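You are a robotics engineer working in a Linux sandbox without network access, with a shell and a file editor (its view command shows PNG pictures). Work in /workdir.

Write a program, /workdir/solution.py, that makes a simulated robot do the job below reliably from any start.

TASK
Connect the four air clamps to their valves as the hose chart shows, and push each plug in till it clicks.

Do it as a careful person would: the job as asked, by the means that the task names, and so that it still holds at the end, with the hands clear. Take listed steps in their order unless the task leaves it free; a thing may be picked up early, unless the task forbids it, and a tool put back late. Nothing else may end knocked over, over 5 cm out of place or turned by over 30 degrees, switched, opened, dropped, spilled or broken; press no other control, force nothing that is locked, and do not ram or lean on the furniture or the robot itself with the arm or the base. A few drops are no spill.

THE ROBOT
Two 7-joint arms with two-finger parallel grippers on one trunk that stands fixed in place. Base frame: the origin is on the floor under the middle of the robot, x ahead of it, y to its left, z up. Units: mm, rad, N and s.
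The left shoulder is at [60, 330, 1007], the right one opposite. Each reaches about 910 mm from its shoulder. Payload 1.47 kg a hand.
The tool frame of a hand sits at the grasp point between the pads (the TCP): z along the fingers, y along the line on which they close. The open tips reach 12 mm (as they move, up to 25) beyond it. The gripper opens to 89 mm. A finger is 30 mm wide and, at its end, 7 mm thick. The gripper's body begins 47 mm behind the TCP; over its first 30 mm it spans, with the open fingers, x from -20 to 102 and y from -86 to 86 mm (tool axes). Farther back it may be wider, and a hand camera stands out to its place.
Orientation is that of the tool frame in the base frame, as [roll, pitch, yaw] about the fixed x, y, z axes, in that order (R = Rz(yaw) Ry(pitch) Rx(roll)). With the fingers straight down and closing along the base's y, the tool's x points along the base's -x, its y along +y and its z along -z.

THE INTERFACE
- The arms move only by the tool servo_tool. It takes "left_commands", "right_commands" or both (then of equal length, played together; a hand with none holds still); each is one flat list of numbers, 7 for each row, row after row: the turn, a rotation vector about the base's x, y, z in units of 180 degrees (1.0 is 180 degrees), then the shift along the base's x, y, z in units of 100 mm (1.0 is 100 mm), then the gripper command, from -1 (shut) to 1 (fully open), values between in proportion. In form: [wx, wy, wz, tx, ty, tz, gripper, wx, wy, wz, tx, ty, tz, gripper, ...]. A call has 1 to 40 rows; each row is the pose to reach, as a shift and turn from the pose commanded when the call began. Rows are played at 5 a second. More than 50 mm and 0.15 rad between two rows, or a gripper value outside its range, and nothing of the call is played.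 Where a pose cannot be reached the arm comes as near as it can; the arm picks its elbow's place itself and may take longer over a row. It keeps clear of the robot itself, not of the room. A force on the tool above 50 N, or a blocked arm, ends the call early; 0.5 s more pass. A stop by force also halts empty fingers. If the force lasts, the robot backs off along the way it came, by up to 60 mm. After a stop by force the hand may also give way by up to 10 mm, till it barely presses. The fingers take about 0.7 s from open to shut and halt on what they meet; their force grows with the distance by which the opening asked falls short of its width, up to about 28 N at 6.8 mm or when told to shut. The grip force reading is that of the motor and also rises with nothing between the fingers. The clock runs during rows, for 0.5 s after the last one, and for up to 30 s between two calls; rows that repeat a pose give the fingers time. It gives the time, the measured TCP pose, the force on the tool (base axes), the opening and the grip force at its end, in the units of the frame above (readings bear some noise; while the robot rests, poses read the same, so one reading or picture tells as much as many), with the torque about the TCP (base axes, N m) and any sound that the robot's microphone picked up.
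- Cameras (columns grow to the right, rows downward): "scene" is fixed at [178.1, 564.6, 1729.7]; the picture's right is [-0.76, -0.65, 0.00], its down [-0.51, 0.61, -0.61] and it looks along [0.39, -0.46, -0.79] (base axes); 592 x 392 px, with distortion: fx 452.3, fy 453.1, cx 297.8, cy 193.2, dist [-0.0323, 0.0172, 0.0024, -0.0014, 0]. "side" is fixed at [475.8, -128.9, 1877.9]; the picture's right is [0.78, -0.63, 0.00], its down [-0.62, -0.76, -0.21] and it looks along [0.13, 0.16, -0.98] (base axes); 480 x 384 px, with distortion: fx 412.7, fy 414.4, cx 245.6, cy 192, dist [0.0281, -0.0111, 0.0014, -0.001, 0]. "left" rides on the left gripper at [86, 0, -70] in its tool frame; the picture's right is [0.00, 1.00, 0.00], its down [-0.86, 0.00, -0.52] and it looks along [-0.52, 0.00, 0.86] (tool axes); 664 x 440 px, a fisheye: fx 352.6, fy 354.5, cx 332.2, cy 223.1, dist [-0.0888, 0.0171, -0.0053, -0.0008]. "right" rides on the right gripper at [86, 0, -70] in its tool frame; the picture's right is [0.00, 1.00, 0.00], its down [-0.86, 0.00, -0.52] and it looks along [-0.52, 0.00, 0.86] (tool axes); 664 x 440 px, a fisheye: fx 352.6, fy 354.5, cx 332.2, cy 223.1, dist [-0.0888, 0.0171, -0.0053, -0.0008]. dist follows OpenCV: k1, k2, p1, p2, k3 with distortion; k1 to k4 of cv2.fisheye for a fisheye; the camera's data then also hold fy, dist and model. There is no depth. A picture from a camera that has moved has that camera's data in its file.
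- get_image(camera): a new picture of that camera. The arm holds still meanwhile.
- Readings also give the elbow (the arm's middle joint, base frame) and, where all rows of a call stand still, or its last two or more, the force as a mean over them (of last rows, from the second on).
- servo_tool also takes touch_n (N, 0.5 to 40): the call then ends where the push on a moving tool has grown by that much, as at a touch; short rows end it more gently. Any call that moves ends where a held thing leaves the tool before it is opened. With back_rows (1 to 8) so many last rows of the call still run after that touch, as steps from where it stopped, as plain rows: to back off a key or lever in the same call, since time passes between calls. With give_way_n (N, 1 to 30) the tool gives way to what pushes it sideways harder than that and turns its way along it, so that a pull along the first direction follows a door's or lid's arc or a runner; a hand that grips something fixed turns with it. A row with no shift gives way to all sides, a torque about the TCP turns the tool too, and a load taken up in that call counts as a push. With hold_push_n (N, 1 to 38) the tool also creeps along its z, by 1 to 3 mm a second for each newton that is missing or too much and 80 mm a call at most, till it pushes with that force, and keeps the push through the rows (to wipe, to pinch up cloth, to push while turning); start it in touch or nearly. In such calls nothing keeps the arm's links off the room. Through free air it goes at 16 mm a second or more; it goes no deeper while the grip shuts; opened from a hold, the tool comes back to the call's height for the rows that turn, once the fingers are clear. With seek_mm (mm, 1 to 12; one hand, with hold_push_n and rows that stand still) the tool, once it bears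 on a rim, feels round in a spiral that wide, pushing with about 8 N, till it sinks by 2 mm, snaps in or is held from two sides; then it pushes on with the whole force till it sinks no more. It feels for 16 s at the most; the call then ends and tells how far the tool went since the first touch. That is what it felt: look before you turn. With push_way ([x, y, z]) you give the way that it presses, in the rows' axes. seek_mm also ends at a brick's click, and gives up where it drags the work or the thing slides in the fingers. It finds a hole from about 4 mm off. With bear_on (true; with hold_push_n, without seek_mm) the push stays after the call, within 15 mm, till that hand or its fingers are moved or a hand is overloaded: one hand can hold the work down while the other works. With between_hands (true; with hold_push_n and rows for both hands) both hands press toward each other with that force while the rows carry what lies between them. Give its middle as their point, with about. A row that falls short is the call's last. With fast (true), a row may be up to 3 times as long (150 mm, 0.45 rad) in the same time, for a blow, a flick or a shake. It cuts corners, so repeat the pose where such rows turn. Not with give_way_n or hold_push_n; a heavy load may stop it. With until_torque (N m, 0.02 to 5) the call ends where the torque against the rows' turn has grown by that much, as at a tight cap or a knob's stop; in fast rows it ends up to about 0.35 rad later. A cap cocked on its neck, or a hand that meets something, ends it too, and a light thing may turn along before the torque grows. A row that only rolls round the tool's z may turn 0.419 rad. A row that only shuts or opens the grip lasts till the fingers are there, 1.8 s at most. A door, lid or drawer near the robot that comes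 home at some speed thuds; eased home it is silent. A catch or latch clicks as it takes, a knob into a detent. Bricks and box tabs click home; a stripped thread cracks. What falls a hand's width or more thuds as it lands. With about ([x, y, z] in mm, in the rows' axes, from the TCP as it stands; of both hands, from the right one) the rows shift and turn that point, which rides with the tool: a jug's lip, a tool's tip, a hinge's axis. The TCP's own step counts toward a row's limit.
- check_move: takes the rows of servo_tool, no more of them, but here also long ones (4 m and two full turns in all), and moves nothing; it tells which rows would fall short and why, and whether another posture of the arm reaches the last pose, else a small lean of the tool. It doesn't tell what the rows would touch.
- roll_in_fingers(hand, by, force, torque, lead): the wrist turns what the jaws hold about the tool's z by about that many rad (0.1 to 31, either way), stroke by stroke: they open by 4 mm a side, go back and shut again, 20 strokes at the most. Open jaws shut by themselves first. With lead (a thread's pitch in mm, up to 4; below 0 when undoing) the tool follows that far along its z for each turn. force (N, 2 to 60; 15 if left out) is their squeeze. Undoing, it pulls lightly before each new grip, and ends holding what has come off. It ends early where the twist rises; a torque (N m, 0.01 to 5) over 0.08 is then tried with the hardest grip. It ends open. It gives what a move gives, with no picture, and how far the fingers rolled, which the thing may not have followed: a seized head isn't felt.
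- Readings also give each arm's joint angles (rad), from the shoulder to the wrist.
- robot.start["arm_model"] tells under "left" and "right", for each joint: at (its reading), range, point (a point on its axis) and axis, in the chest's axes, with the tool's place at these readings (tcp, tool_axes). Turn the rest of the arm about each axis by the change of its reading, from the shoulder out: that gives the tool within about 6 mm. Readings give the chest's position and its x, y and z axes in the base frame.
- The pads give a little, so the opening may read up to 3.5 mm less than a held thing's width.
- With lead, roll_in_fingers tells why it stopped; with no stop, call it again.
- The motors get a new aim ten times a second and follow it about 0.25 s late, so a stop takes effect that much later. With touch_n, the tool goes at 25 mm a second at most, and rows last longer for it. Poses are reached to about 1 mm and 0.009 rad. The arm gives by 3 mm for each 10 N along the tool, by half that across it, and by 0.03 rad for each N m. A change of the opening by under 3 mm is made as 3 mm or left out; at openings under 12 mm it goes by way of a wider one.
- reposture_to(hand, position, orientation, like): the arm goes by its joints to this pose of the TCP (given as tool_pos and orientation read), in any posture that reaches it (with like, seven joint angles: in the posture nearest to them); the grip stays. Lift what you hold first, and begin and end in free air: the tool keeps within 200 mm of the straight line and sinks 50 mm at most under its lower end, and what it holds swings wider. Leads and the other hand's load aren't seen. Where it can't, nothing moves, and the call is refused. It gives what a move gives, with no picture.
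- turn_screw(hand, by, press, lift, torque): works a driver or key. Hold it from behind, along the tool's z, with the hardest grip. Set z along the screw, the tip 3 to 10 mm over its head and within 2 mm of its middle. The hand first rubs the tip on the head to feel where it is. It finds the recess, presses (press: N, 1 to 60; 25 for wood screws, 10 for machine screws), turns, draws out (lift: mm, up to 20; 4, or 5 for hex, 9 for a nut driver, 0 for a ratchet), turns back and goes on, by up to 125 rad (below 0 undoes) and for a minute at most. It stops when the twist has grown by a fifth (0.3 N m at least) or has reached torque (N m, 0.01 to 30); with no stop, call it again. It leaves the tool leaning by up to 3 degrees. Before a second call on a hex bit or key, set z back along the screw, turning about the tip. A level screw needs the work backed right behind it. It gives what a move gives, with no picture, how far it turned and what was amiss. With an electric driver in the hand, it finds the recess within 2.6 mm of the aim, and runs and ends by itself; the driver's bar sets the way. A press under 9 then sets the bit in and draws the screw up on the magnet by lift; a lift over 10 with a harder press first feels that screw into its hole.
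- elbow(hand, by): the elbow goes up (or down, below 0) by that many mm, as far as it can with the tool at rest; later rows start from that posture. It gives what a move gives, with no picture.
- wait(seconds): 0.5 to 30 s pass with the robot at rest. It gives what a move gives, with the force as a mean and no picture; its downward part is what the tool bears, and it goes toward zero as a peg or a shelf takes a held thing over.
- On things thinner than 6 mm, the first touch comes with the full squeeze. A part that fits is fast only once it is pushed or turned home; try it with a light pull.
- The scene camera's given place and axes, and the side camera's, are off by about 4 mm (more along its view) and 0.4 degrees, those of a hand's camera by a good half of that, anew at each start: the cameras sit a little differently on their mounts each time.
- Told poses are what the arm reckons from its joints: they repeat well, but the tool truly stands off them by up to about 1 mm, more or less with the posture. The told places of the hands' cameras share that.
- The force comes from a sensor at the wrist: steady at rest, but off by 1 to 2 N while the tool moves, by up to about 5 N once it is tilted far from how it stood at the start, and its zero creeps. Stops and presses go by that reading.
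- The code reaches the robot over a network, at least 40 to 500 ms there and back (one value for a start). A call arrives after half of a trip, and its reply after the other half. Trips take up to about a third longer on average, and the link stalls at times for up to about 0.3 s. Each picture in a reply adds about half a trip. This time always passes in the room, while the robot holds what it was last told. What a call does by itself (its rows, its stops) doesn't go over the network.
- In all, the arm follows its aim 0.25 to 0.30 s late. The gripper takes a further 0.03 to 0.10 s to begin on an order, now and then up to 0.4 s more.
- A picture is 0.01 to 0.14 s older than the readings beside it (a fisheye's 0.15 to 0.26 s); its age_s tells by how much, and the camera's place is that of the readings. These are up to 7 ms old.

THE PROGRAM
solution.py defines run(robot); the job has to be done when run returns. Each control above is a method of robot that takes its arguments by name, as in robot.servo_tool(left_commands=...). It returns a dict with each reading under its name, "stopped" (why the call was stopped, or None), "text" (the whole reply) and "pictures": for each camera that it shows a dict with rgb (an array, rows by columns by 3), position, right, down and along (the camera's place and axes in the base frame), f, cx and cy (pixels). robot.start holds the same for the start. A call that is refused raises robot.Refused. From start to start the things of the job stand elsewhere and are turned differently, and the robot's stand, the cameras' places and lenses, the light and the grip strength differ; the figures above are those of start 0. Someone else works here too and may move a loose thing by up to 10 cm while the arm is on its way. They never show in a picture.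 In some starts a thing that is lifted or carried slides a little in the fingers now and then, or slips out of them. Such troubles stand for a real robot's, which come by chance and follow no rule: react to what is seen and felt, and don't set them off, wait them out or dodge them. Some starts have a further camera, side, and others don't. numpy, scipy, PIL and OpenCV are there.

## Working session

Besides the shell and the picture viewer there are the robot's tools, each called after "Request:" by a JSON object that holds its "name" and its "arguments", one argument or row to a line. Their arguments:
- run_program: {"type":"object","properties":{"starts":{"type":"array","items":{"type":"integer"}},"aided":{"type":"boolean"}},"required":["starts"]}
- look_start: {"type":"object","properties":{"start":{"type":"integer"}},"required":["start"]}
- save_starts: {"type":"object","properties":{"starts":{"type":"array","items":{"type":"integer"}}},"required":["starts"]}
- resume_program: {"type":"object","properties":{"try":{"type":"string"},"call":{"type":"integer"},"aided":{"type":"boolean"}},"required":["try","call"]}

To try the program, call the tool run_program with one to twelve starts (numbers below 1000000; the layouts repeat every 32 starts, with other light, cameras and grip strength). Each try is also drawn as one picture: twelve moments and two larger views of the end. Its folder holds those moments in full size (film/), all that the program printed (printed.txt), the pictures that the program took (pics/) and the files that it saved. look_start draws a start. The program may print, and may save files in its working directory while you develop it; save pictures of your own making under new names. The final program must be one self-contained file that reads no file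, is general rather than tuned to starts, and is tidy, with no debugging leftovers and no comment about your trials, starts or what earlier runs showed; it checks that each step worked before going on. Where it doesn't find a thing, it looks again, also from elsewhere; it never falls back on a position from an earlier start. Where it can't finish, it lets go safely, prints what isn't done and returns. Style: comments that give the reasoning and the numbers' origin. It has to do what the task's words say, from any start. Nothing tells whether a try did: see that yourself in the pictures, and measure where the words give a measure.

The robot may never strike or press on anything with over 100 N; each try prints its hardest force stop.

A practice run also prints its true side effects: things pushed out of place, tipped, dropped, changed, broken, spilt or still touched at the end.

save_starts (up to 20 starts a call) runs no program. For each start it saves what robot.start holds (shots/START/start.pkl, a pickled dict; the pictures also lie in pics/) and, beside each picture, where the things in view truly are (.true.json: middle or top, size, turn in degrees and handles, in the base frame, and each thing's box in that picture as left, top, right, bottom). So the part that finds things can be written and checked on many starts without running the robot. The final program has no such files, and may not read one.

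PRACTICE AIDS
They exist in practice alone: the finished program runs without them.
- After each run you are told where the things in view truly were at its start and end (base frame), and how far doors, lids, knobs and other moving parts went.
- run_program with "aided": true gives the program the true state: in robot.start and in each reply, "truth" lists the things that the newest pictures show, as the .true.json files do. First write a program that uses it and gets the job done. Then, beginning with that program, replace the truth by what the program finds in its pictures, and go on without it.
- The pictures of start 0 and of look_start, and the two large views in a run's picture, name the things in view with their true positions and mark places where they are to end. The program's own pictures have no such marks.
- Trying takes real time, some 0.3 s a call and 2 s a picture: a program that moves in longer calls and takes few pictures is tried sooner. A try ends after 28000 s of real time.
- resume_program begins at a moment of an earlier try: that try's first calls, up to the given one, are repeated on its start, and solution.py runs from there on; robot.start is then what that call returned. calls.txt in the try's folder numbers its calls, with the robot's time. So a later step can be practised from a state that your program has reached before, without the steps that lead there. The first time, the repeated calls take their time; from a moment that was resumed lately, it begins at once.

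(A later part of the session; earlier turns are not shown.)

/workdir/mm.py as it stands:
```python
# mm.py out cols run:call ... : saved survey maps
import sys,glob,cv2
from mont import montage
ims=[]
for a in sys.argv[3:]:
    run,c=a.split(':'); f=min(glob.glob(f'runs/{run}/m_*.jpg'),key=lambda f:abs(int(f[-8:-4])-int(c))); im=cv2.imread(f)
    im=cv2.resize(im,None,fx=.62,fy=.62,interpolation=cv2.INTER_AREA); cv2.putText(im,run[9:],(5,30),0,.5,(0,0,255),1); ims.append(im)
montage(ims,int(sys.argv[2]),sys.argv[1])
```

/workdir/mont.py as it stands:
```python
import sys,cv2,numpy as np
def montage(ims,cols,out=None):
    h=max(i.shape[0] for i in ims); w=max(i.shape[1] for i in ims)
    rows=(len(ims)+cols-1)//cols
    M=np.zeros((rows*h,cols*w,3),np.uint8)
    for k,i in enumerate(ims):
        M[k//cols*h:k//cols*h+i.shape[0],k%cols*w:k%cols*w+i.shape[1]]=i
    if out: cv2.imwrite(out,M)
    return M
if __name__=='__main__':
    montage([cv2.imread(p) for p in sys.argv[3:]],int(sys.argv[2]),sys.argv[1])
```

```bash
cd /workdir && python3 lg.py 032_start106 | cut -c1-200; grep -n -A45 "errand V3b" runs/032_start106/log.txt | cut -c1-120 | tail -38; python3 mm.py v/a.png 3 032_start107:1091 032_start107:1107 032_start107:1123 032_start107:1139 032_start107:1155 032_start107:1171 032_start107:238 032_start107:279 032_start107:598
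```

```text
  70 #47 B r >C4b/35f167 rg b(649,-192,89|0.77) 
 156 #101 F r >V2b/35s10 rg b(627,-258,-124|0.79) 
 262 #163 B r >C4y/35 rg y(719,-196,83|0.62) 
 348 #218 F r >V2y/40 rg y(662,-296,-110|0.79) 
 454 #280 B l >C1y/35s30 y(785,249,-107|0.73) 
 523 #320 F l c0.34 >V3y/40 rg y(682,331,105|0.90) 
 631 #385 B l >C1b/35f193 rg b(577,316,-70|0.91) 
 717 #438 F l t1 >V3b/35 b(607,407,124|0.84) 
 802 #483 B l >V1y/35f193 y(824,156,-60|0.56) 
 872 #526 F l c0.91 y(693,346,110|0.90) C2y- TOW
 907 #542 F l c0.32 >C2y/50f200 x [left the#582] ?/18 rg y(631,302,143|0.84) 
1013 #605 B l t1 >V1b/35f193 ?/13 rg b(693,267,-74|0.84) 
1100 #661 F l >C2b/40s-20 b(690,354,128|0.79) 
1184 #706 B r >V4b/35s-30f167 b(855,-150,90|0.64) 
1252 #748 F r >C3b/86 b(699,-241,-132|0.77) 
1321 #789 B r c0.34 >V4y/35f167 ?/-22 rg y(571,-212,95|0.76) 
1412 #847 F r >C3y/86 y(729,-308,-114|0.61)  CHK(16,0.3)
496- 768.2 #459     servo 1 [690.2   5.7 824.4] F [-0.8  0.2  1.4] w 12.8 q [ 0.5  0.7  0.   1.6 -0.9  0.4 -1.8]   
497- 769.3 #460     servo 1 [689.9   5.3 823.7] F [-0.6  0.8  2.8] w 12.8 q [ 0.5  0.7 -0.   1.6 -0.9  0.4 -1.8]   
498- 770.6 #461     servo 2 [689.8   5.6 822.9] F [0.1 0.3 5.1] w 12.8 q [ 0.5  0.7 -0.   1.6 -0.9  0.4 -1.8]   
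499- 771.9 #462     servo 2 [689.6   5.7 822. ] F [ 0.9 -0.4  6.9] w 12.8 q [ 0.5  0.7 -0.   1.6 -0.9  0.4 -1.8]   
500- 773.2 #463     servo 2 [689.6   5.6 821.5] F [-0.9  0.5  9.7] w 12.8 q [ 0.5  0.7 -0.   1.6 -0.9  0.4 -1.8]   
501- 774.5 #464     servo 2 [689.6   5.4 820.1] F [-0.4  0.3 11.7] w 12.8 q [ 0.5  0.7 -0.   1.6 -0.9  0.4 -1.8]   
502- 774.5 #464 < seat  = [0.1 0.3 0.5]
503- 775.8 #465     servo 2 [689.6   5.5 819.6] F [ 1.5 -0.6 14.3] w 12.8 q [ 0.5  0.7 -0.   1.6 -0.9  0.4 -1.8]   
504- 777.0 #466     servo 2 [689.8   5.7 819. ] F [-0.7  0.7 18.2] w 12.8 q [ 0.5  0.7 -0.   1.6 -0.9  0.4 -1.8]   
505- 778.4 #467     servo 2 [689.3   5.5 817.4] F [ 0.2  0.2 19.1] w 12.8 q [ 0.5  0.7 -0.   1.6 -0.9  0.4 -1.8]   
506- 779.6 #468     servo 2 [689.3   5.3 815.7] F [ 1.4 -0.5 19.1] w 12.8 q [ 0.5  0.7 -0.   1.6 -0.9  0.4 -1.8]   
507- 780.9 #469     servo 2 [688.5   5.2 810.1] F [ 2.3 -1.1 15.8] w 11.3 q [ 0.5  0.8 -0.   1.6 -0.9  0.4 -1.8]  snap 
508- 782.8 #470     servo 5 [688.6   5.4 810.3] F [ 4.1 -2.4  3.7] w 11.3 q [ 0.5  0.7 -0.   1.6 -0.9  0.4 -1.8]   
509- 784.1 #471     servo 2 [688.6   5.4 810.4] F [ 4.7 -1.6  0.8] w 11.3 q [ 0.5  0.7 -0.   1.6 -0.9  0.4 -1.8]   
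510- 785.3 #472     servo 1 [688.7   5.4 810.4] F [ 2.  -1.3  1.9] w 11.3 q [ 0.5  0.7  0.   1.6 -0.9  0.4 -1.8]   
511- 785.3 #472 < press_home  = True
512- 786.9 #473     servo 2 [688.3   6.6 809.4] F [0.3 0.3 0.4] w 22.3 q [ 0.5  0.7 -0.   1.6 -0.9  0.4 -1.8]   
513- 789.0 #474     servo 6 [638.3   2.  899.3] F [0.4 0.2 0.7] w 22.3 q [ 0.5  0.5  0.1  1.8 -0.8  0.6 -1.9]   
514- 789.0 #474 < bring l . b(607,407,124|0.84) (EV3b) = True
515- 790.3 #475     servo 2 [638.5   1.5 951.3] F [0.2 0.  0.3] w 22.3 q [ 0.5  0.4  0.1  1.7 -0.7  0.7 -2. ]   
516- 793.4 #476     repos 0 [ 687.6  388.6 1004.4] F [-0.2  0.6  0.4] w 22.3 q [ 0.1  0.6 -0.3  1.1  0.2  1.5 -1.8]   
517- 794.6 #477     servo 1 [ 688.7  390.7 1004.7] F [-0.4  0.2  0.5] w 22.3 q [ 0.1  0.6 -0.3  1.1  0.3  1.5 -1.8]   
518- 797.4 #478     servo 2 [ 688.1  391.  1004.4] F [-0.1  0.1  0.6] w 88.7 q [ 0.1  0.6 -0.3  1.1  0.3  1.5 -1.8]   
519- 801.2 #481     servo 5 [688.4 331.4 972.6] F [-0.8  1.1  0.7] w 88.7 q [-0.2  0.7 -0.1  1.2  0.7  1.5 -2. ]   
520- 802.5 #483 > begin l . ((V1b C2b) (V1y C2y))
521- 802.5 #483 plugs (b(654,254,-80|0.91) y(792,136,-60|0.59) y(824,156,-60|0.56) b(691,272,-75|0.50))
522- 802.5 #483 < hoses = ((b(654,254,-80|0.91) b(691,272,-75|0.50)))
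523- 802.5 #483 < hoses = ((y(792,136,-60|0.59) y(824,156,-60|0.56)))
524- 802.5 #483 clutter 0.13 u 345
525- 802.5 #483 > pick 
526- 805.3 #484     repos 0 [834.3 196.5 945.6] F [-0.7  1.   0.3] w 88.7 q [-0.1  0.9  0.2  1.1  0.9  0.9 -1.6]   
527- 806.9 #485     servo 3 [834.3 196.8 832.2] F [-1.2  0.7  0.3] w 88.7 q [-0.1  1.1  0.2  1.1  1.   0.7 -1.8]   
528- 808.2 #487 plugs (y(793,136,-61|0.90) y(824,155,-60|0.81) y(778,156,-81|0.23))
529- 810.1 #488     servo 2 [782.4 166.8 833.6] F [-0.4  0.8  0.7] w 88.7 q [-0.2  0.9  0.3  1.4  1.1  0.6 -1.9]   
530- 811.4 #490 plugs (y(792,135,-60|0.85) y(824,155,-60|0.79) y(778,202,-151|0.23))
531- 811.4 #490 < inspect  = y(824,155,-60|0.56)
532- 813.7 #491     servo 4 [824.1 154.9 777.9] F [-0.6  0.8  0.9] w 19.7 q [-0.1  1.2  0.3  1.1  1.   0.7 -1.8]   
533- 815.4 #492     servo 4 [825.  155.1 767.3] F [-0.5  0.8  0.9] w 19.7 q [-0.1  1.2  0.3  1.1  1.   0.6 -1.8]   
```

View /workdir/v/a.png

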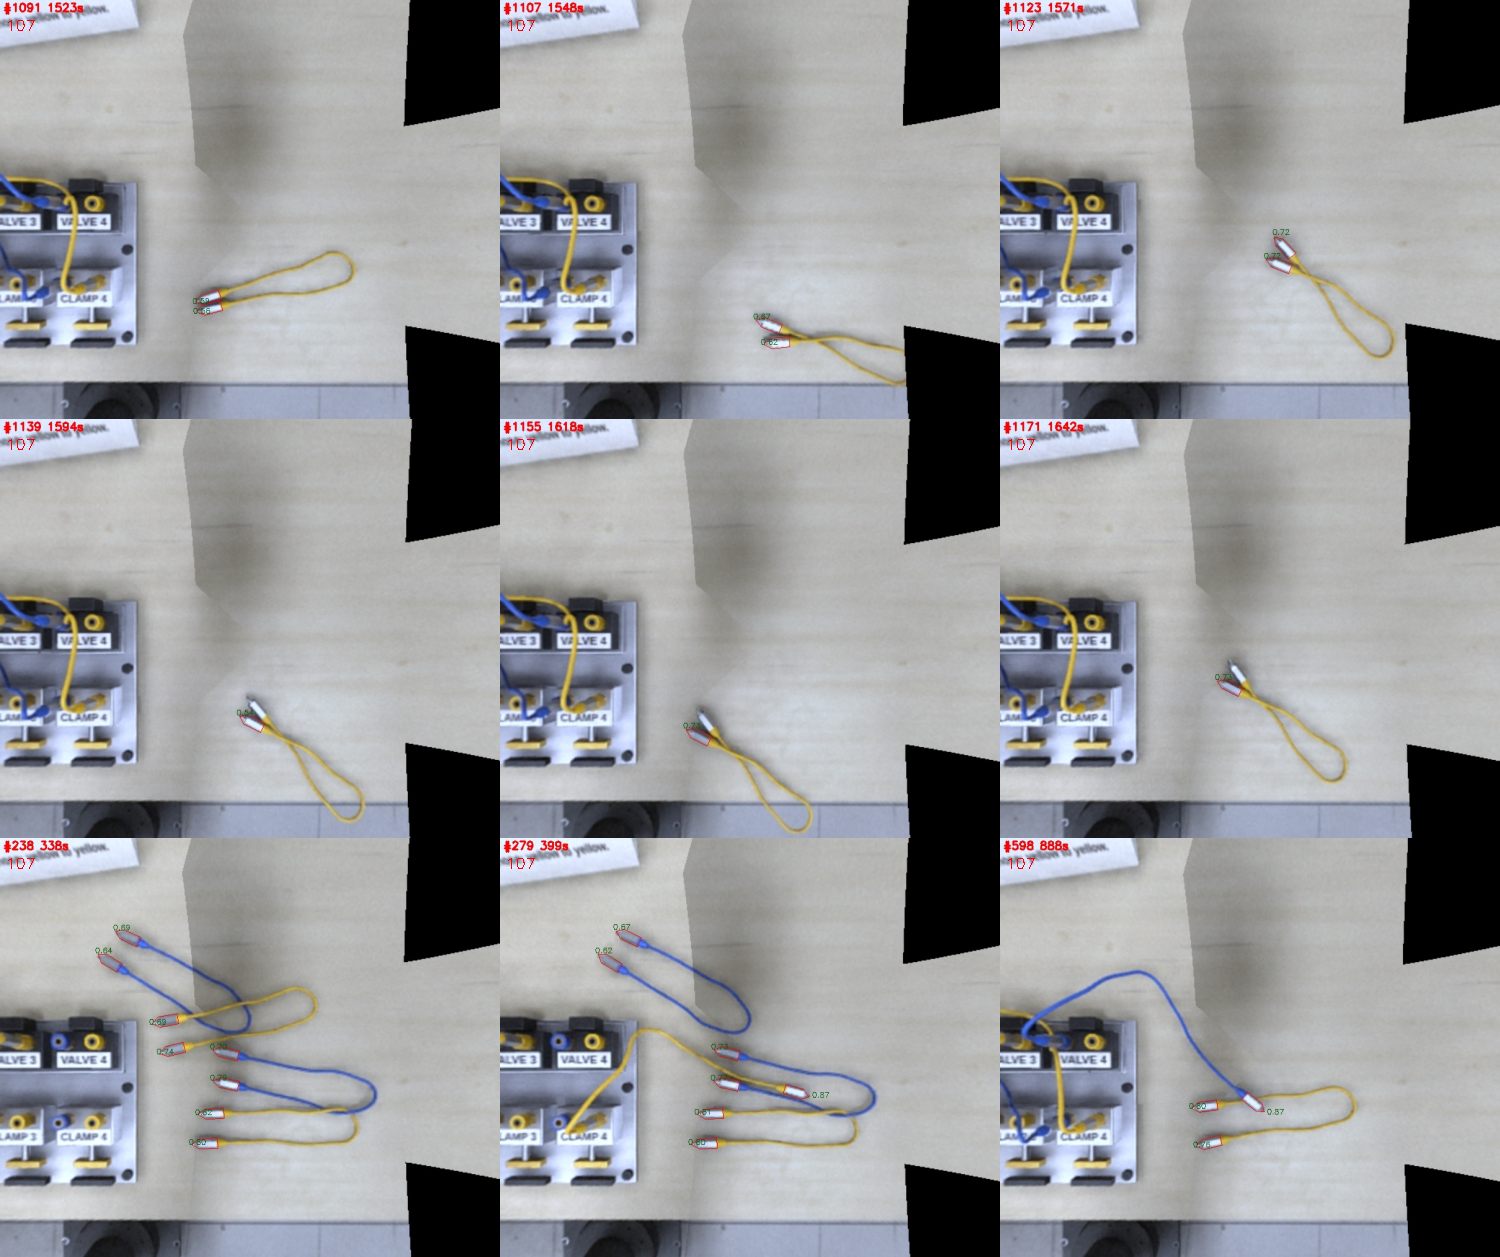

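```bash
cd /workdir && python3 t18.py 030 032 | awk '{print}' | sort -k2,2 -k4,4 | awk '{printf "%s | ", $0; if (NR%2==0) print ""}' | cut -c1-130; grep -n -B7 "fell short" runs/032_start107/log.txt | cut -c1-150 | head -10;  grep -n -B6 "steps farther" runs/032_start102/log.txt | cut -c1-150 | head -8
```

```text
-1 C1b 076 out 88 f  5 r193 da -3 curl 27 h-109 | -1 C1b 077 out 88 f  5 r202 da -4 curl 25 h-65 | 
-1 C1b 078 out 88 f  5 r195 da -1 curl 30 h-88 | -1 C1b 079 out 88 f  5 r187 da -1 curl 30 h-110 | 
-1 C1b 080 out 88 f  5 r190 da  0 curl 32 h-87 | -1 C1b 081 out 88 f  5 r189 da -1 curl 29 h-91 | 
-1 C1b 082 out 88 f  5 r201 da -4 curl 24 h-89 | -1 C1b 084 out 88 f  5 r194 da -4 curl 27 h-84 | 
-1 C1b 085 out 88 f  5 r187 da -2 curl 29 h-107 | -1 C1b 086 out 88 f  5 r188 da -3 curl 29 h-90 | 
-1 C1b 087 out 88 f  5 r189 da -1 curl 32 h-74 | -1 C1b 2102 out 88 f  5 r191 da -2 curl 30 h-88 | 
-1 C1b 2107 out 88 f  5 r191 da -2 curl 28 h-105 | -1 C1b 2112 out 88 f  5 r197 da -3 curl 28 h-88 | 
-1 C1b 288 out 88 f  5 r190 da  0 curl 32 h-84 | -1 C1b 289 out 88 f  5 r194 da -4 curl 27 h-77 | 
-1 C1b 290 out 88 f  5 r198 da -1 curl 30 h-62 | -1 C1b 291 out 88 f  5 r185 da -2 curl 31 h-94 | 
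-1 C1b 292 out 88 f  5 r188 da -1 curl 32 h-110 | -1 C1b 293 out 88 f  5 r187 da -2 curl 31 h-111 | 
 1 C1b 2106 out103 f 13 r240 da -9 curl 21 h-70 | -1 C1b 083 out103 f 13 r197 da -6 curl 22 h-87 | 
-1 C1b 295 out103 f 20 r193 da -5 curl 23 h-97 |  1 C1y 293 out 83 f  5 r274 da-22 curl-19 h-111 | 
-1 C1y 076 out 78 f -5 r203 da -8 curl 24 h-100 | -1 C1y 077 out 83 f  5 r204 da -6 curl 26 h-93 | 
-1 C1y 078 out 83 f  5 r206 da -6 curl 24 h-85 | -1 C1y 079 out 83 f  5 r198 da -5 curl 25 h-103 | 
-1 C1y 080 out 88 f  5 r198 da -4 curl 28 h-101 | -1 C1y 081 out 78 f -5 r193 da -4 curl 30 h-82 | 
-1 C1y 082 out 78 f -5 r197 da -4 curl 30 h-94 | -1 C1y 084 out 78 f -5 r215 da -9 curl 16 h-83 | 
-1 C1y 085 out 78 f -5 r194 da -6 curl 27 h-104 | -1 C1y 086 out 78 f -5 r194 da -7 curl 26 h-86 | 
-1 C1y 087 out 83 f  5 r203 da -3 curl 29 h-93 | -1 C1y 2102 out 78 f -5 r198 da -5 curl 26 h-103 | 
-1 C1y 2106 out 83 f  5 r207 da -9 curl 22 h-107 | -1 C1y 2112 out 83 f  5 r199 da -2 curl 28 h-101 | 
-1 C1y 288 out 83 f  5 r204 da -6 curl 25 h-85 | -1 C1y 289 out 83 f  5 r193 da -6 curl 28 h-114 | 
-1 C1y 290 out 83 f  5 r204 da -5 curl 26 h-89 | -1 C1y 291 out 83 f  5 r201 da -5 curl 26 h-95 | 
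-1 C1y 292 out 83 f  5 r193 da -1 curl 34 h-92 | -1 C1y 294 out 78 f -5 r184 da -9 curl 26 h-87 | 
-1 C1y 295 out 88 f  5 r248 da-10 curl 10 h-109 | -1 C1y 2107 out103 f 20 r210 da-20 curl 11 h-72 | 
 1 C4b 291 out 83 f  5 r223 da-22 curl 11 h-102 | -1 C4b 076 out 83 f  5 r191 da -9 curl 22 h-114 | 
-1 C4b 077 out 88 f  5 r185 da -2 curl 33 h-98 | -1 C4b 078 out 83 f  5 r189 da -4 curl 32 h-92 | 
-1 C4b 079 out 78 f -5 r147 da -9 curl 35 h-81 | -1 C4b 080 out 88 f  5 r183 da -0 curl 36 h-77 | 
-1 C4b 081 out 83 f  5 r185 da -3 curl 32 h-86 | -1 C4b 082 out 88 f  5 r184 da -2 curl 30 h-107 | 
-1 C4b 083 out 88 f  5 r219 da  4 curl -1 h-90 | -1 C4b 084 out 83 f  5 r184 da -2 curl 35 h-84 | 
-1 C4b 085 out 83 f  5 r187 da -1 curl 37 h-86 | -1 C4b 086 out 88 f  5 r186 da -3 curl 35 h-77 | 
-1 C4b 087 out 83 f  5 r197 da  2 curl 33 h-66 | -1 C4b 2102 out 93 f 13 r260 da-22 curl -1 h-83 | 
-1 C4b 2106 out 93 f 13 r186 da -4 curl 31 h-89 | -1 C4b 2107 out 88 f  5 r198 da-13 curl 18 h-64 | 
-1 C4b 2112 out 88 f  5 r181 da -1 curl 34 h-77 | -1 C4b 289 out 88 f  5 r178 da -1 curl 34 h-79 | 
-1 C4b 290 out 88 f  5 r196 da -6 curl 28 h-109 | -1 C4b 292 out 83 f  5 r191 da -4 curl 31 h-96 | 
-1 C4b 293 out 78 f -5 r185 da -3 curl 30 h-78 | -1 C4b 294 out 78 f -5 r201 da -5 curl 25 h-92 | 
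-1 C4b 295 out 78 f -5 r185 da -2 curl 35 h-92 | -1 C4y 076 out 88 f  5 r176 da -2 curl 32 h-64 | 
-1 C4y 078 out 78 f -5 r188 da -6 curl 30 h-79 | -1 C4y 079 out 83 f  5 r234 da  5 curl 71 h-96 | 
-1 C4y 080 out 88 f  5 r185 da -3 curl 30 h-99 | -1 C4y 081 out 88 f  5 r170 da -5 curl 31 h-91 | 
-1 C4y 082 out 83 f  5 r194 da -2 curl 31 h-102 | -1 C4y 083 out 88 f  5 r181 da -3 curl 30 h-87 | 
-1 C4y 084 out 88 f  5 r210 da -3 curl 26 h-110 | -1 C4y 085 out 88 f  5 r183 da -6 curl 27 h-99 | 
-1 C4y 086 out 88 f  5 r182 da -2 curl 32 h-84 | -1 C4y 087 out 88 f  5 r180 da -7 curl 26 h-117 | 
-1 C4y 2102 out 78 f -5 r211 da-10 curl -2 h-62 | -1 C4y 2106 out 83 f  5 r192 da -4 curl 27 h-83 | 
-1 C4y 2107 out 98 f 13 r217 da-17 curl  9 h-101 | -1 C4y 2112 out 88 f  5 r180 da -3 curl 30 h-98 | 
-1 C4y 289 out 88 f  5 r181 da  1 curl 33 h-67 | -1 C4y 290 out 88 f  5 r190 da -4 curl 29 h-83 | 
-1 C4y 291 out 88 f  5 r183 da -5 curl 30 h-95 | -1 C4y 292 out 88 f  5 r180 da -3 curl 30 h-97 | 
-1 C4y 293 out 88 f  5 r182 da -4 curl 30 h-103 | -1 C4y 294 out 83 f  5 r182 da -8 curl 26 h-60 | 
-1 C4y 295 out 88 f  5 r182 da -3 curl 31 h-80 | -1 C4y 077 out103 f 20 r184 da -4 curl 29 h-65 | 
-1 V1b 076 out 93 f 13 r208 da -0 curl 14 h-95 | -1 V1b 077 out 93 f 13 r217 da  2 curl 17 h-90 | 
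-1 V1b 078 out 93 f 13 r204 da -3 curl 25 h-106 | -1 V1b 079 out 93 f 13 r210 da -6 curl 21 h-103 | 
-1 V1b 081 out 93 f 13 r205 da -6 curl 24 h-98 | -1 V1b 082 out 98 f 13 r191 da -8 curl 22 h-78 | 
-1 V1b 083 out 93 f 13 r196 da -3 curl 26 h-92 | -1 V1b 084 out 93 f 13 r219 da-14 curl 14 h-99 | 
-1 V1b 085 out 93 f 13 r197 da -4 curl 25 h-63 | -1 V1b 086 out 93 f 13 r196 da -4 curl 25 h-92 | 
-1 V1b 087 out 93 f 13 r198 da -5 curl 25 h-71 | -1 V1b 2106 out 98 f 13 r188 da -1 curl 30 h-74 | 
-1 V1b 2112 out 93 f 13 r161 da-17 curl 55 h-97 | -1 V1b 288 out 98 f 13 r191 da -6 curl 25 h-83 | 
-1 V1b 289 out 93 f 13 r198 da -5 curl 23 h-111 | -1 V1b 291 out 93 f 13 r207 da -5 curl 22 h-87 | 
-1 V1b 292 out 93 f 13 r200 da -4 curl 27 h-100 | -1 V1b 293 out 98 f 13 r202 da -6 curl 23 h-79 | 
-1 V1b 294 out 93 f 13 r201 da  4 curl 33 h-94 | -1 V1b 290 out103 f 20 r226 da -4 curl  0 h-114 | 
 1 V1b 2102 out113 f 35 r183 da -2 curl  9 h-115 | -1 V1b 295 out118 f 35 r189 da-10 curl 19 h-66 | 
 1 V1y 083 out 93 f 13 r252 da-13 curl -3 h-83 |  1 V1y 2102 out 93 f 13 r 92 da  8 curl-133 h52 | 
 1 V1y 288 out 93 f 13 r206 da -9 curl 25 h-123 |  1 V1y 289 out 93 f 13 r255 da-14 curl -6 h-100 | 
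 1 V1y 294 out 93 f 13 r249 da-12 curl -2 h-101 |  1 V1y 295 out 93 f 13 r214 da -1 curl 27 h-68 | 
-1 V1y 076 out 93 f 13 r190 da  3 curl 79 h111 | -1 V1y 079 out 93 f 13 r196 da -7 curl 30 h-64 | 
-1 V1y 082 out 98 f 13 r182 da -9 curl 25 h-60 | -1 V1y 084 out 93 f 13 r202 da -5 curl 26 h-75 | 
-1 V1y 2106 out 93 f 13 r215 da  2 curl 17 h-60 | -1 V1y 290 out 93 f 13 r203 da -7 curl 22 h-70 | 
 1 V1y 087 out103 f 13 r246 da -8 curl  4 h-85 | -1 V1y 077 out108 f 13 r178 da-15 curl 21 h-95 | 
-1 V1y 2112 out108 f 13 r222 da-12 curl  8 h-90 | -1 V1y 291 out108 f 13 r160 da -2 curl 31 h-82 | 
-1 V1y 086 out113 f 13 r200 da-14 curl 16 h-32 | -1 V1y 292 out113 f 13 r242 da 43 curl 62 h-83 | 
 1 V1y 085 out118 f 13 r239 da-18 curl -3 h-93 | -1 V1y 078 out118 f 20 r186 da-10 curl 23 h-97 | 
 1 V4b 079 out 93 f 13 r249 da-14 curl -8 h-95 |  1 V4b 082 out 93 f 13 r249 da-10 curl -3 h-101 | 
 1 V4b 086 out 93 f 13 r256 da-14 curl-13 h-95 | -1 V4b 077 out 93 f 13 r177 da -3 curl 36 h-54 | 
-1 V4b 078 out 93 f 13 r188 da -3 curl 29 h-86 | -1 V4b 084 out 98 f 13 r178 da -4 curl 31 h-100 | 
-1 V4b 2106 out 93 f 13 r169 da  1 curl 39 h-90 | -1 V4b 2107 out 98 f 13 r211 da  9 curl 31 h-76 | 
-1 V4b 288 out 93 f 13 r230 da -7 curl 13 h-20 | -1 V4b 290 out 93 f 13 r195 da -6 curl 34 h-64 | 
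-1 V4b 292 out 93 f 13 r195 da -2 curl 31 h-81 | -1 V4b 294 out 98 f 13 r202 da -5 curl 34 h-73 | 
 0 V4b 087 out103 f 13 r201 da-14 curl  6 h-79 |  1 V4b 2112 out108 f 13 r155 da-10 curl 28 h-120 | 
-1 V4b 081 out108 f 13 r219 da-15 curl  7 h-54 | -1 V4b 083 out108 f 13 r192 da-15 curl 13 h-98 | 
-1 V4b 293 out108 f 13 r193 da-15 curl 14 h-67 | -1 V4b 295 out108 f 13 r183 da-21 curl 13 h-84 | 
 1 V4b 291 out113 f 13 r107 da-23 curl  3 h-86 |  1 V4b 289 out118 f 20 r245 da 39 curl 57 h-117 | 
-1 V4b 076 out118 f 13 r235 da 44 curl 59 h-56 | -1 V4b 085 out118 f 13 r175 da-26 curl  9 h-87 | 
-1 V4b 2102 out118 f 13 r126 da -6 curl 49 h120 |  1 V4y 079 out 93 f 13 r169 da-23 curl  9 h-139 | 
 1 V4y 087 out 93 f 13 r128 da-15 curl 17 h-105 |  1 V4y 292 out 93 f 13 r260 da -1 curl 11 h-101 | 
-1 V4y 076 out 93 f 13 r188 da -4 curl 30 h-68 | -1 V4y 078 out 93 f 13 r186 da -1 curl 30 h-83 | 
-1 V4y 082 out 93 f 13 r188 da -6 curl 25 h-92 | -1 V4y 083 out 93 f 13 r195 da-12 curl 15 h-74 | 
-1 V4y 084 out 98 f 13 r190 da -2 curl 24 h-84 | -1 V4y 085 out 98 f 13 r185 da -1 curl 27 h-63 | 
-1 V4y 086 out 93 f 13 r205 da-11 curl 16 h-63 | -1 V4y 2102 out 93 f 13 r114 da-22 curl131 h81 | 
-1 V4y 2102 out 93 f 13 r167 da -7 curl 10 h-106 | -1 V4y 2106 out 93 f 13 r200 da -8 curl 21 h-95 | 
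-1 V4y 289 out 93 f 13 r184 da -3 curl 27 h-49 | -1 V4y 290 out 93 f 13 r198 da -6 curl 25 h-93 | 
-1 V4y 293 out 93 f 13 r196 da -7 curl 22 h-61 | -1 V4y 294 out 98 f 13 r178 da -7 curl 25 h-100 | 
-1 V4y 295 out 93 f 13 r211 da -3 curl 22 h-87 | -1 V4y 077 out103 f 20 r182 da -6 curl 19 h-101 | 
-1 V4y 080 out103 f 20 r196 da -0 curl 28 h-57 | -1 V4y 2112 out103 f 20 r192 da -1 curl 27 h-57 | 
-1 V4y 291 out108 f 13 r179 da -6 curl 26 h-86 |  0 V4y 081 out118 f 13 r101 da-23 curl-55 h-110 | 
-1 V4y 288 out118 f 35 r220 da -6 curl 14 h-110 | 
301- 399.1 #279 clutter 0.51 u 345
302- 399.1 #279 < bring r . y(656,-473,-107|0.87) (EV2y) = False
303- 399.1 #279 > tow ([ 674.9 -404.8  769.8] R) (([ 674.9 -404.8  891.8] R) ([ 66
304- 404.9 #280     repos 0 [ 674.7 -405.1  954.5] F [0.1 0.1 0.1] w 88.8 q [ 0.3  0.8 -0.5  1.1  0.   1.5  2. ]   
305- 406.5 #281     servo 4 [ 675.1 -404.5  829.7] F [0.3 0.2 0.1] w 88.8 q [ 0.3  0.9 -0.5  1.3  0.1  1.2  2. ]   
306- 407.8 #282     servo 3 [ 674.4 -404.8  779.4] F [0.2 0.3 0.2] w 19.5 q [ 0.3  0.9 -0.5  1.3  0.1  1.2  2.1]   
307- 409.2 #283     servo 4 [ 677.8 -402.8  779.1] F [-2.2  3.1 14.6] w 20.4 q [ 0.3  0.9 -0.5  1.3  0.1  1.2  2.1]   
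308: 409.2 #283 ! tow the right arm fell short of a pose (None)
309: 409.2 #283 ! finish the right arm fell short of a pose (None)
310: 409.2 #283 PRINT trying again: the right arm fell short of a pose (None)
1235-1981.4 #1100     servo 4 [ 625.8 -313.5  766.6] F [ 0.9 -2.7  0.8] w 19.6 q [ 0.8  1.  -0.6  1.5 -0.4  1.2  2.2]   
1236-1982.9 #1101     servo 2 [ 625.9 -313.2  766.7] F [ 0.9 -2.8  0.7] w 12.9 q [ 0.8  1.  -0.6  1.5 -0.4  1.2  2.2]   
1237-1982.9 #1101 < pick  = G[b(626,-313,-94|0.87) 35]
1238-1982.9 #1101 errand V4b front 167 slant 35 skew 0
1239-1988.0 #1102     servo 40 [ 597.4 -358.8 1038. ] F [-0.5 -0.5 -0.6] w 12.9 q [ 0.3  1.2 -1.9  0.7  1.5  2.5  3.1]   SHORT
1240-1993.2 #1104     servo 19 [ 626.1 -314.7  793.1] F [ 0.6 -2.7 -0.2] w 12.9 q [ 1.1  2.  -1.9  1.4  1.1  1.6  1.3]   
1241:1993.2 #1104 ! bring the right arm was refused a move (row 1 steps farther than a row can; nothing moved)
1242:1993.2 #1104 ! begin the right arm was refused a move (row 1 steps farther than a row can; nothing moved)
```

```bash
cd /workdir && python3 mm.py v/a.png 3 032_start102:47 032_start102:101 032_start102:133 032_start88:47 032_start88:104 032_start88:281 032_start91:240 032_start91:289 032_start91:330 030_start79:258 030_start79:311 030_start79:375
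```

```text
(no output)
```

View /workdir/v/a.png

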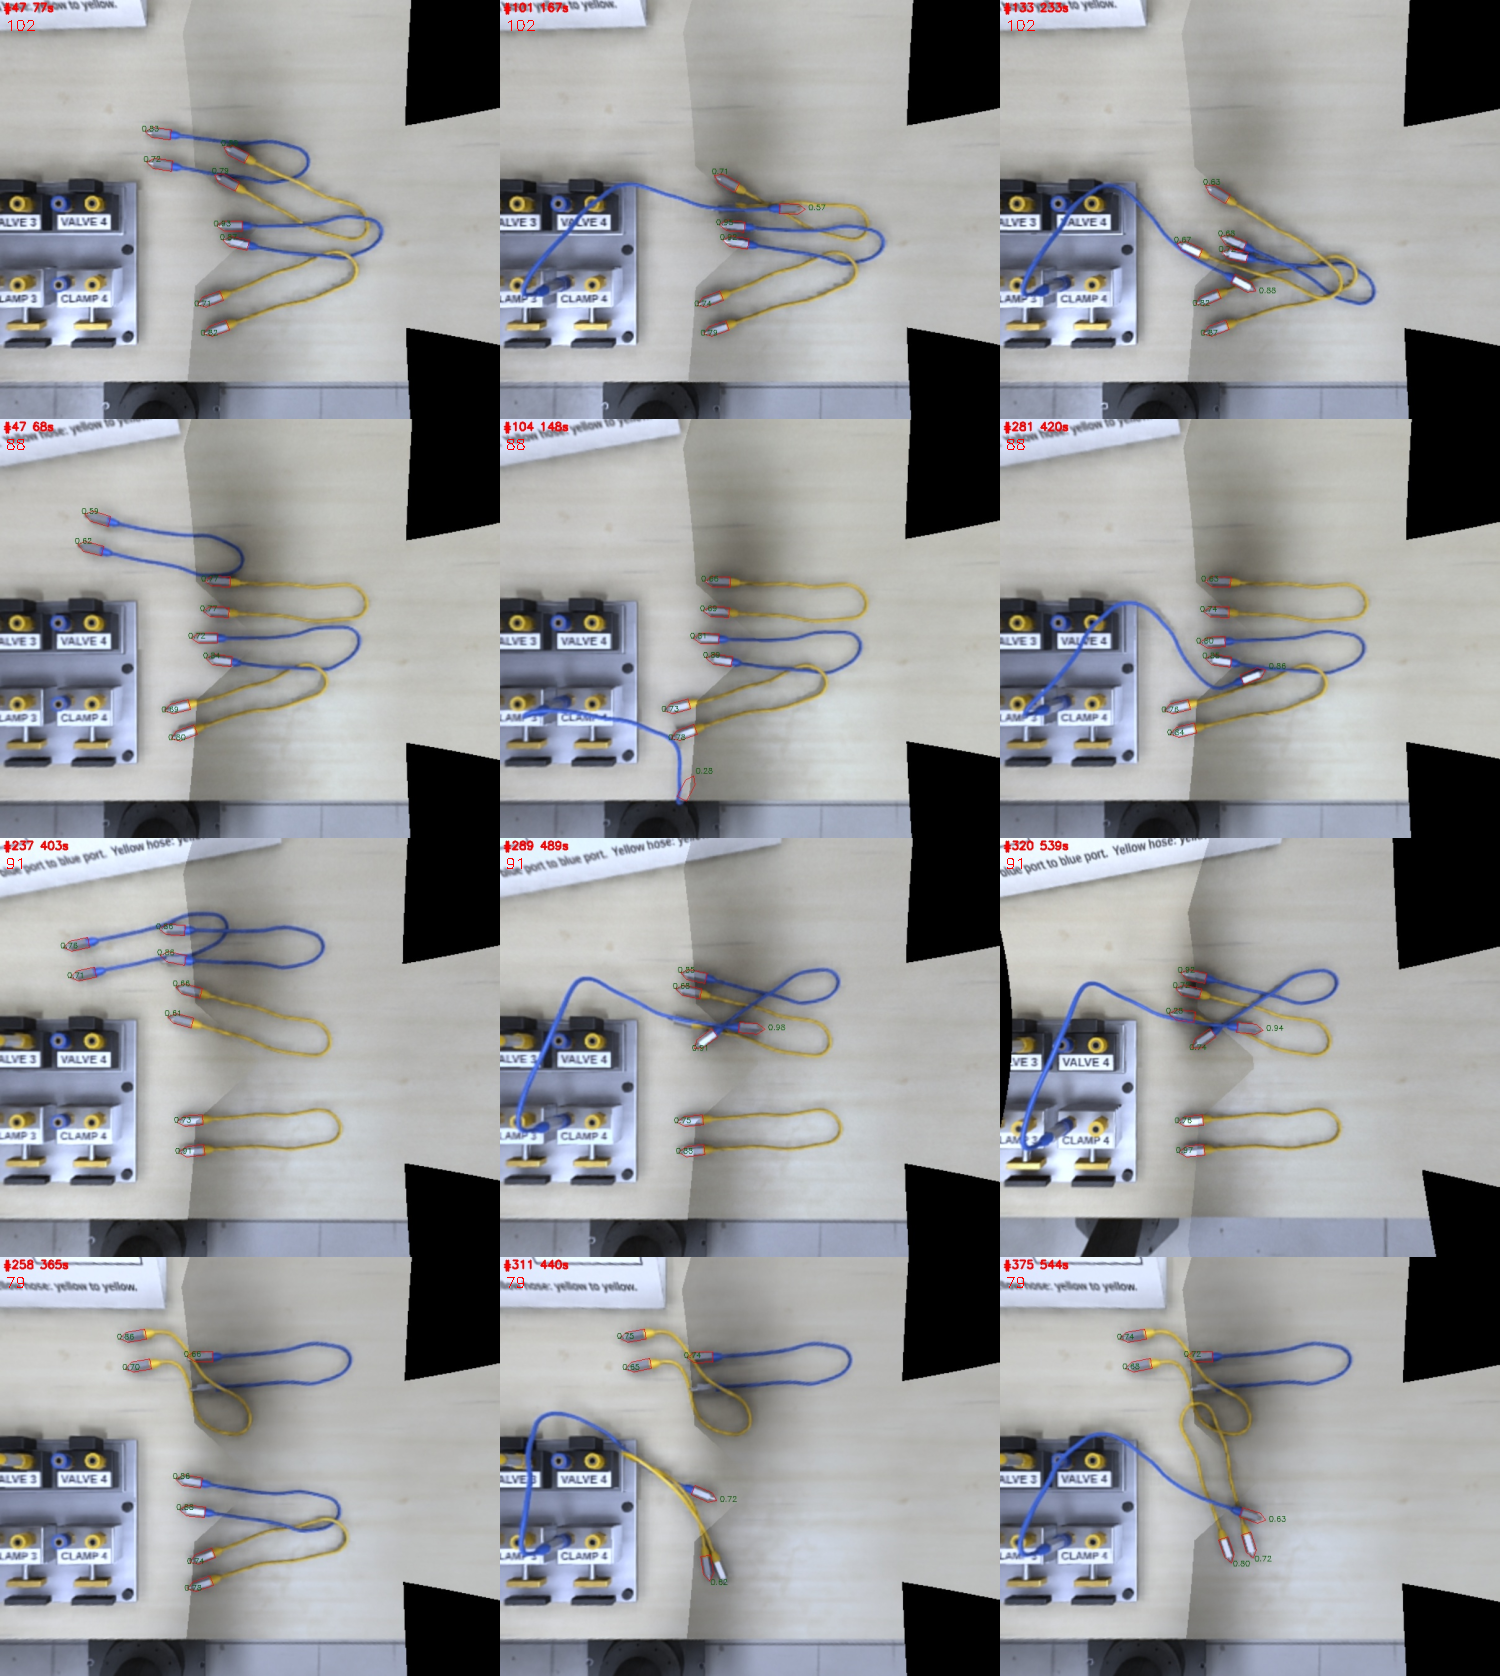

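```bash
cd /workdir && cat sp.py fl.py; python3 sp.py v/a.png 8 032_start107:610:800 032_start107:855:930 030_start76:810:900 030_start81:470:570 030_start78:625:770 032_start102:1045:1086 032_start88:170:230
```

```text
# sp.py out cols run:c0:c1 ... : crops of the hand camera's pictures between calls
import sys,cv2,numpy as np
from rr import bycall
from mont import montage
ims=[]
for a in sys.argv[3:]:
    run,c0,c1=a.split(':')
    for c,f in bycall(run).items():
        if int(c0)<=c<=int(c1):
            im=cv2.imread(f)[150:350,232:432].copy(); cv2.putText(im,'%s#%d'%(run[9:],c),(3,14),0,.45,(0,0,255),1); ims.append(im)
montage(ims,int(sys.argv[2]),sys.argv[1]); print(len(ims))
import sys,re
# fl.py run c0 c1 : positions and forces between calls
run,c0,c1=sys.argv[1],int(sys.argv[2]),int(sys.argv[3]); out=[]
for l in open(f'runs/{run}/log.txt'):
    m=re.match(r' *([\d.]+) #(\d+) (.*)',l)
    if not m or not c0<=int(m[2])<=c1: continue
    r=m[3].strip()
    s=re.match(r'(\w+) \d+ \[(.*?)\] F \[(.*?)\] w (\S+) q \[.*?\](.*)',r)
    if s:
        p=[float(x) for x in s[2].split()]; f=[float(x) for x in s[3].split()]
        out.append('%s %.1f %.1f %.1f F%.0f,%.0f,%.0f w%s%s'%(m[2],*p,*f,s[4],s[5].strip()[:30] and ' '+s[5].strip()[:30]))
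    elif not r.startswith(('plugs','< hoses','anchor','clutter')): out.append(r[:60])
print('\n'.join(out))
35
```

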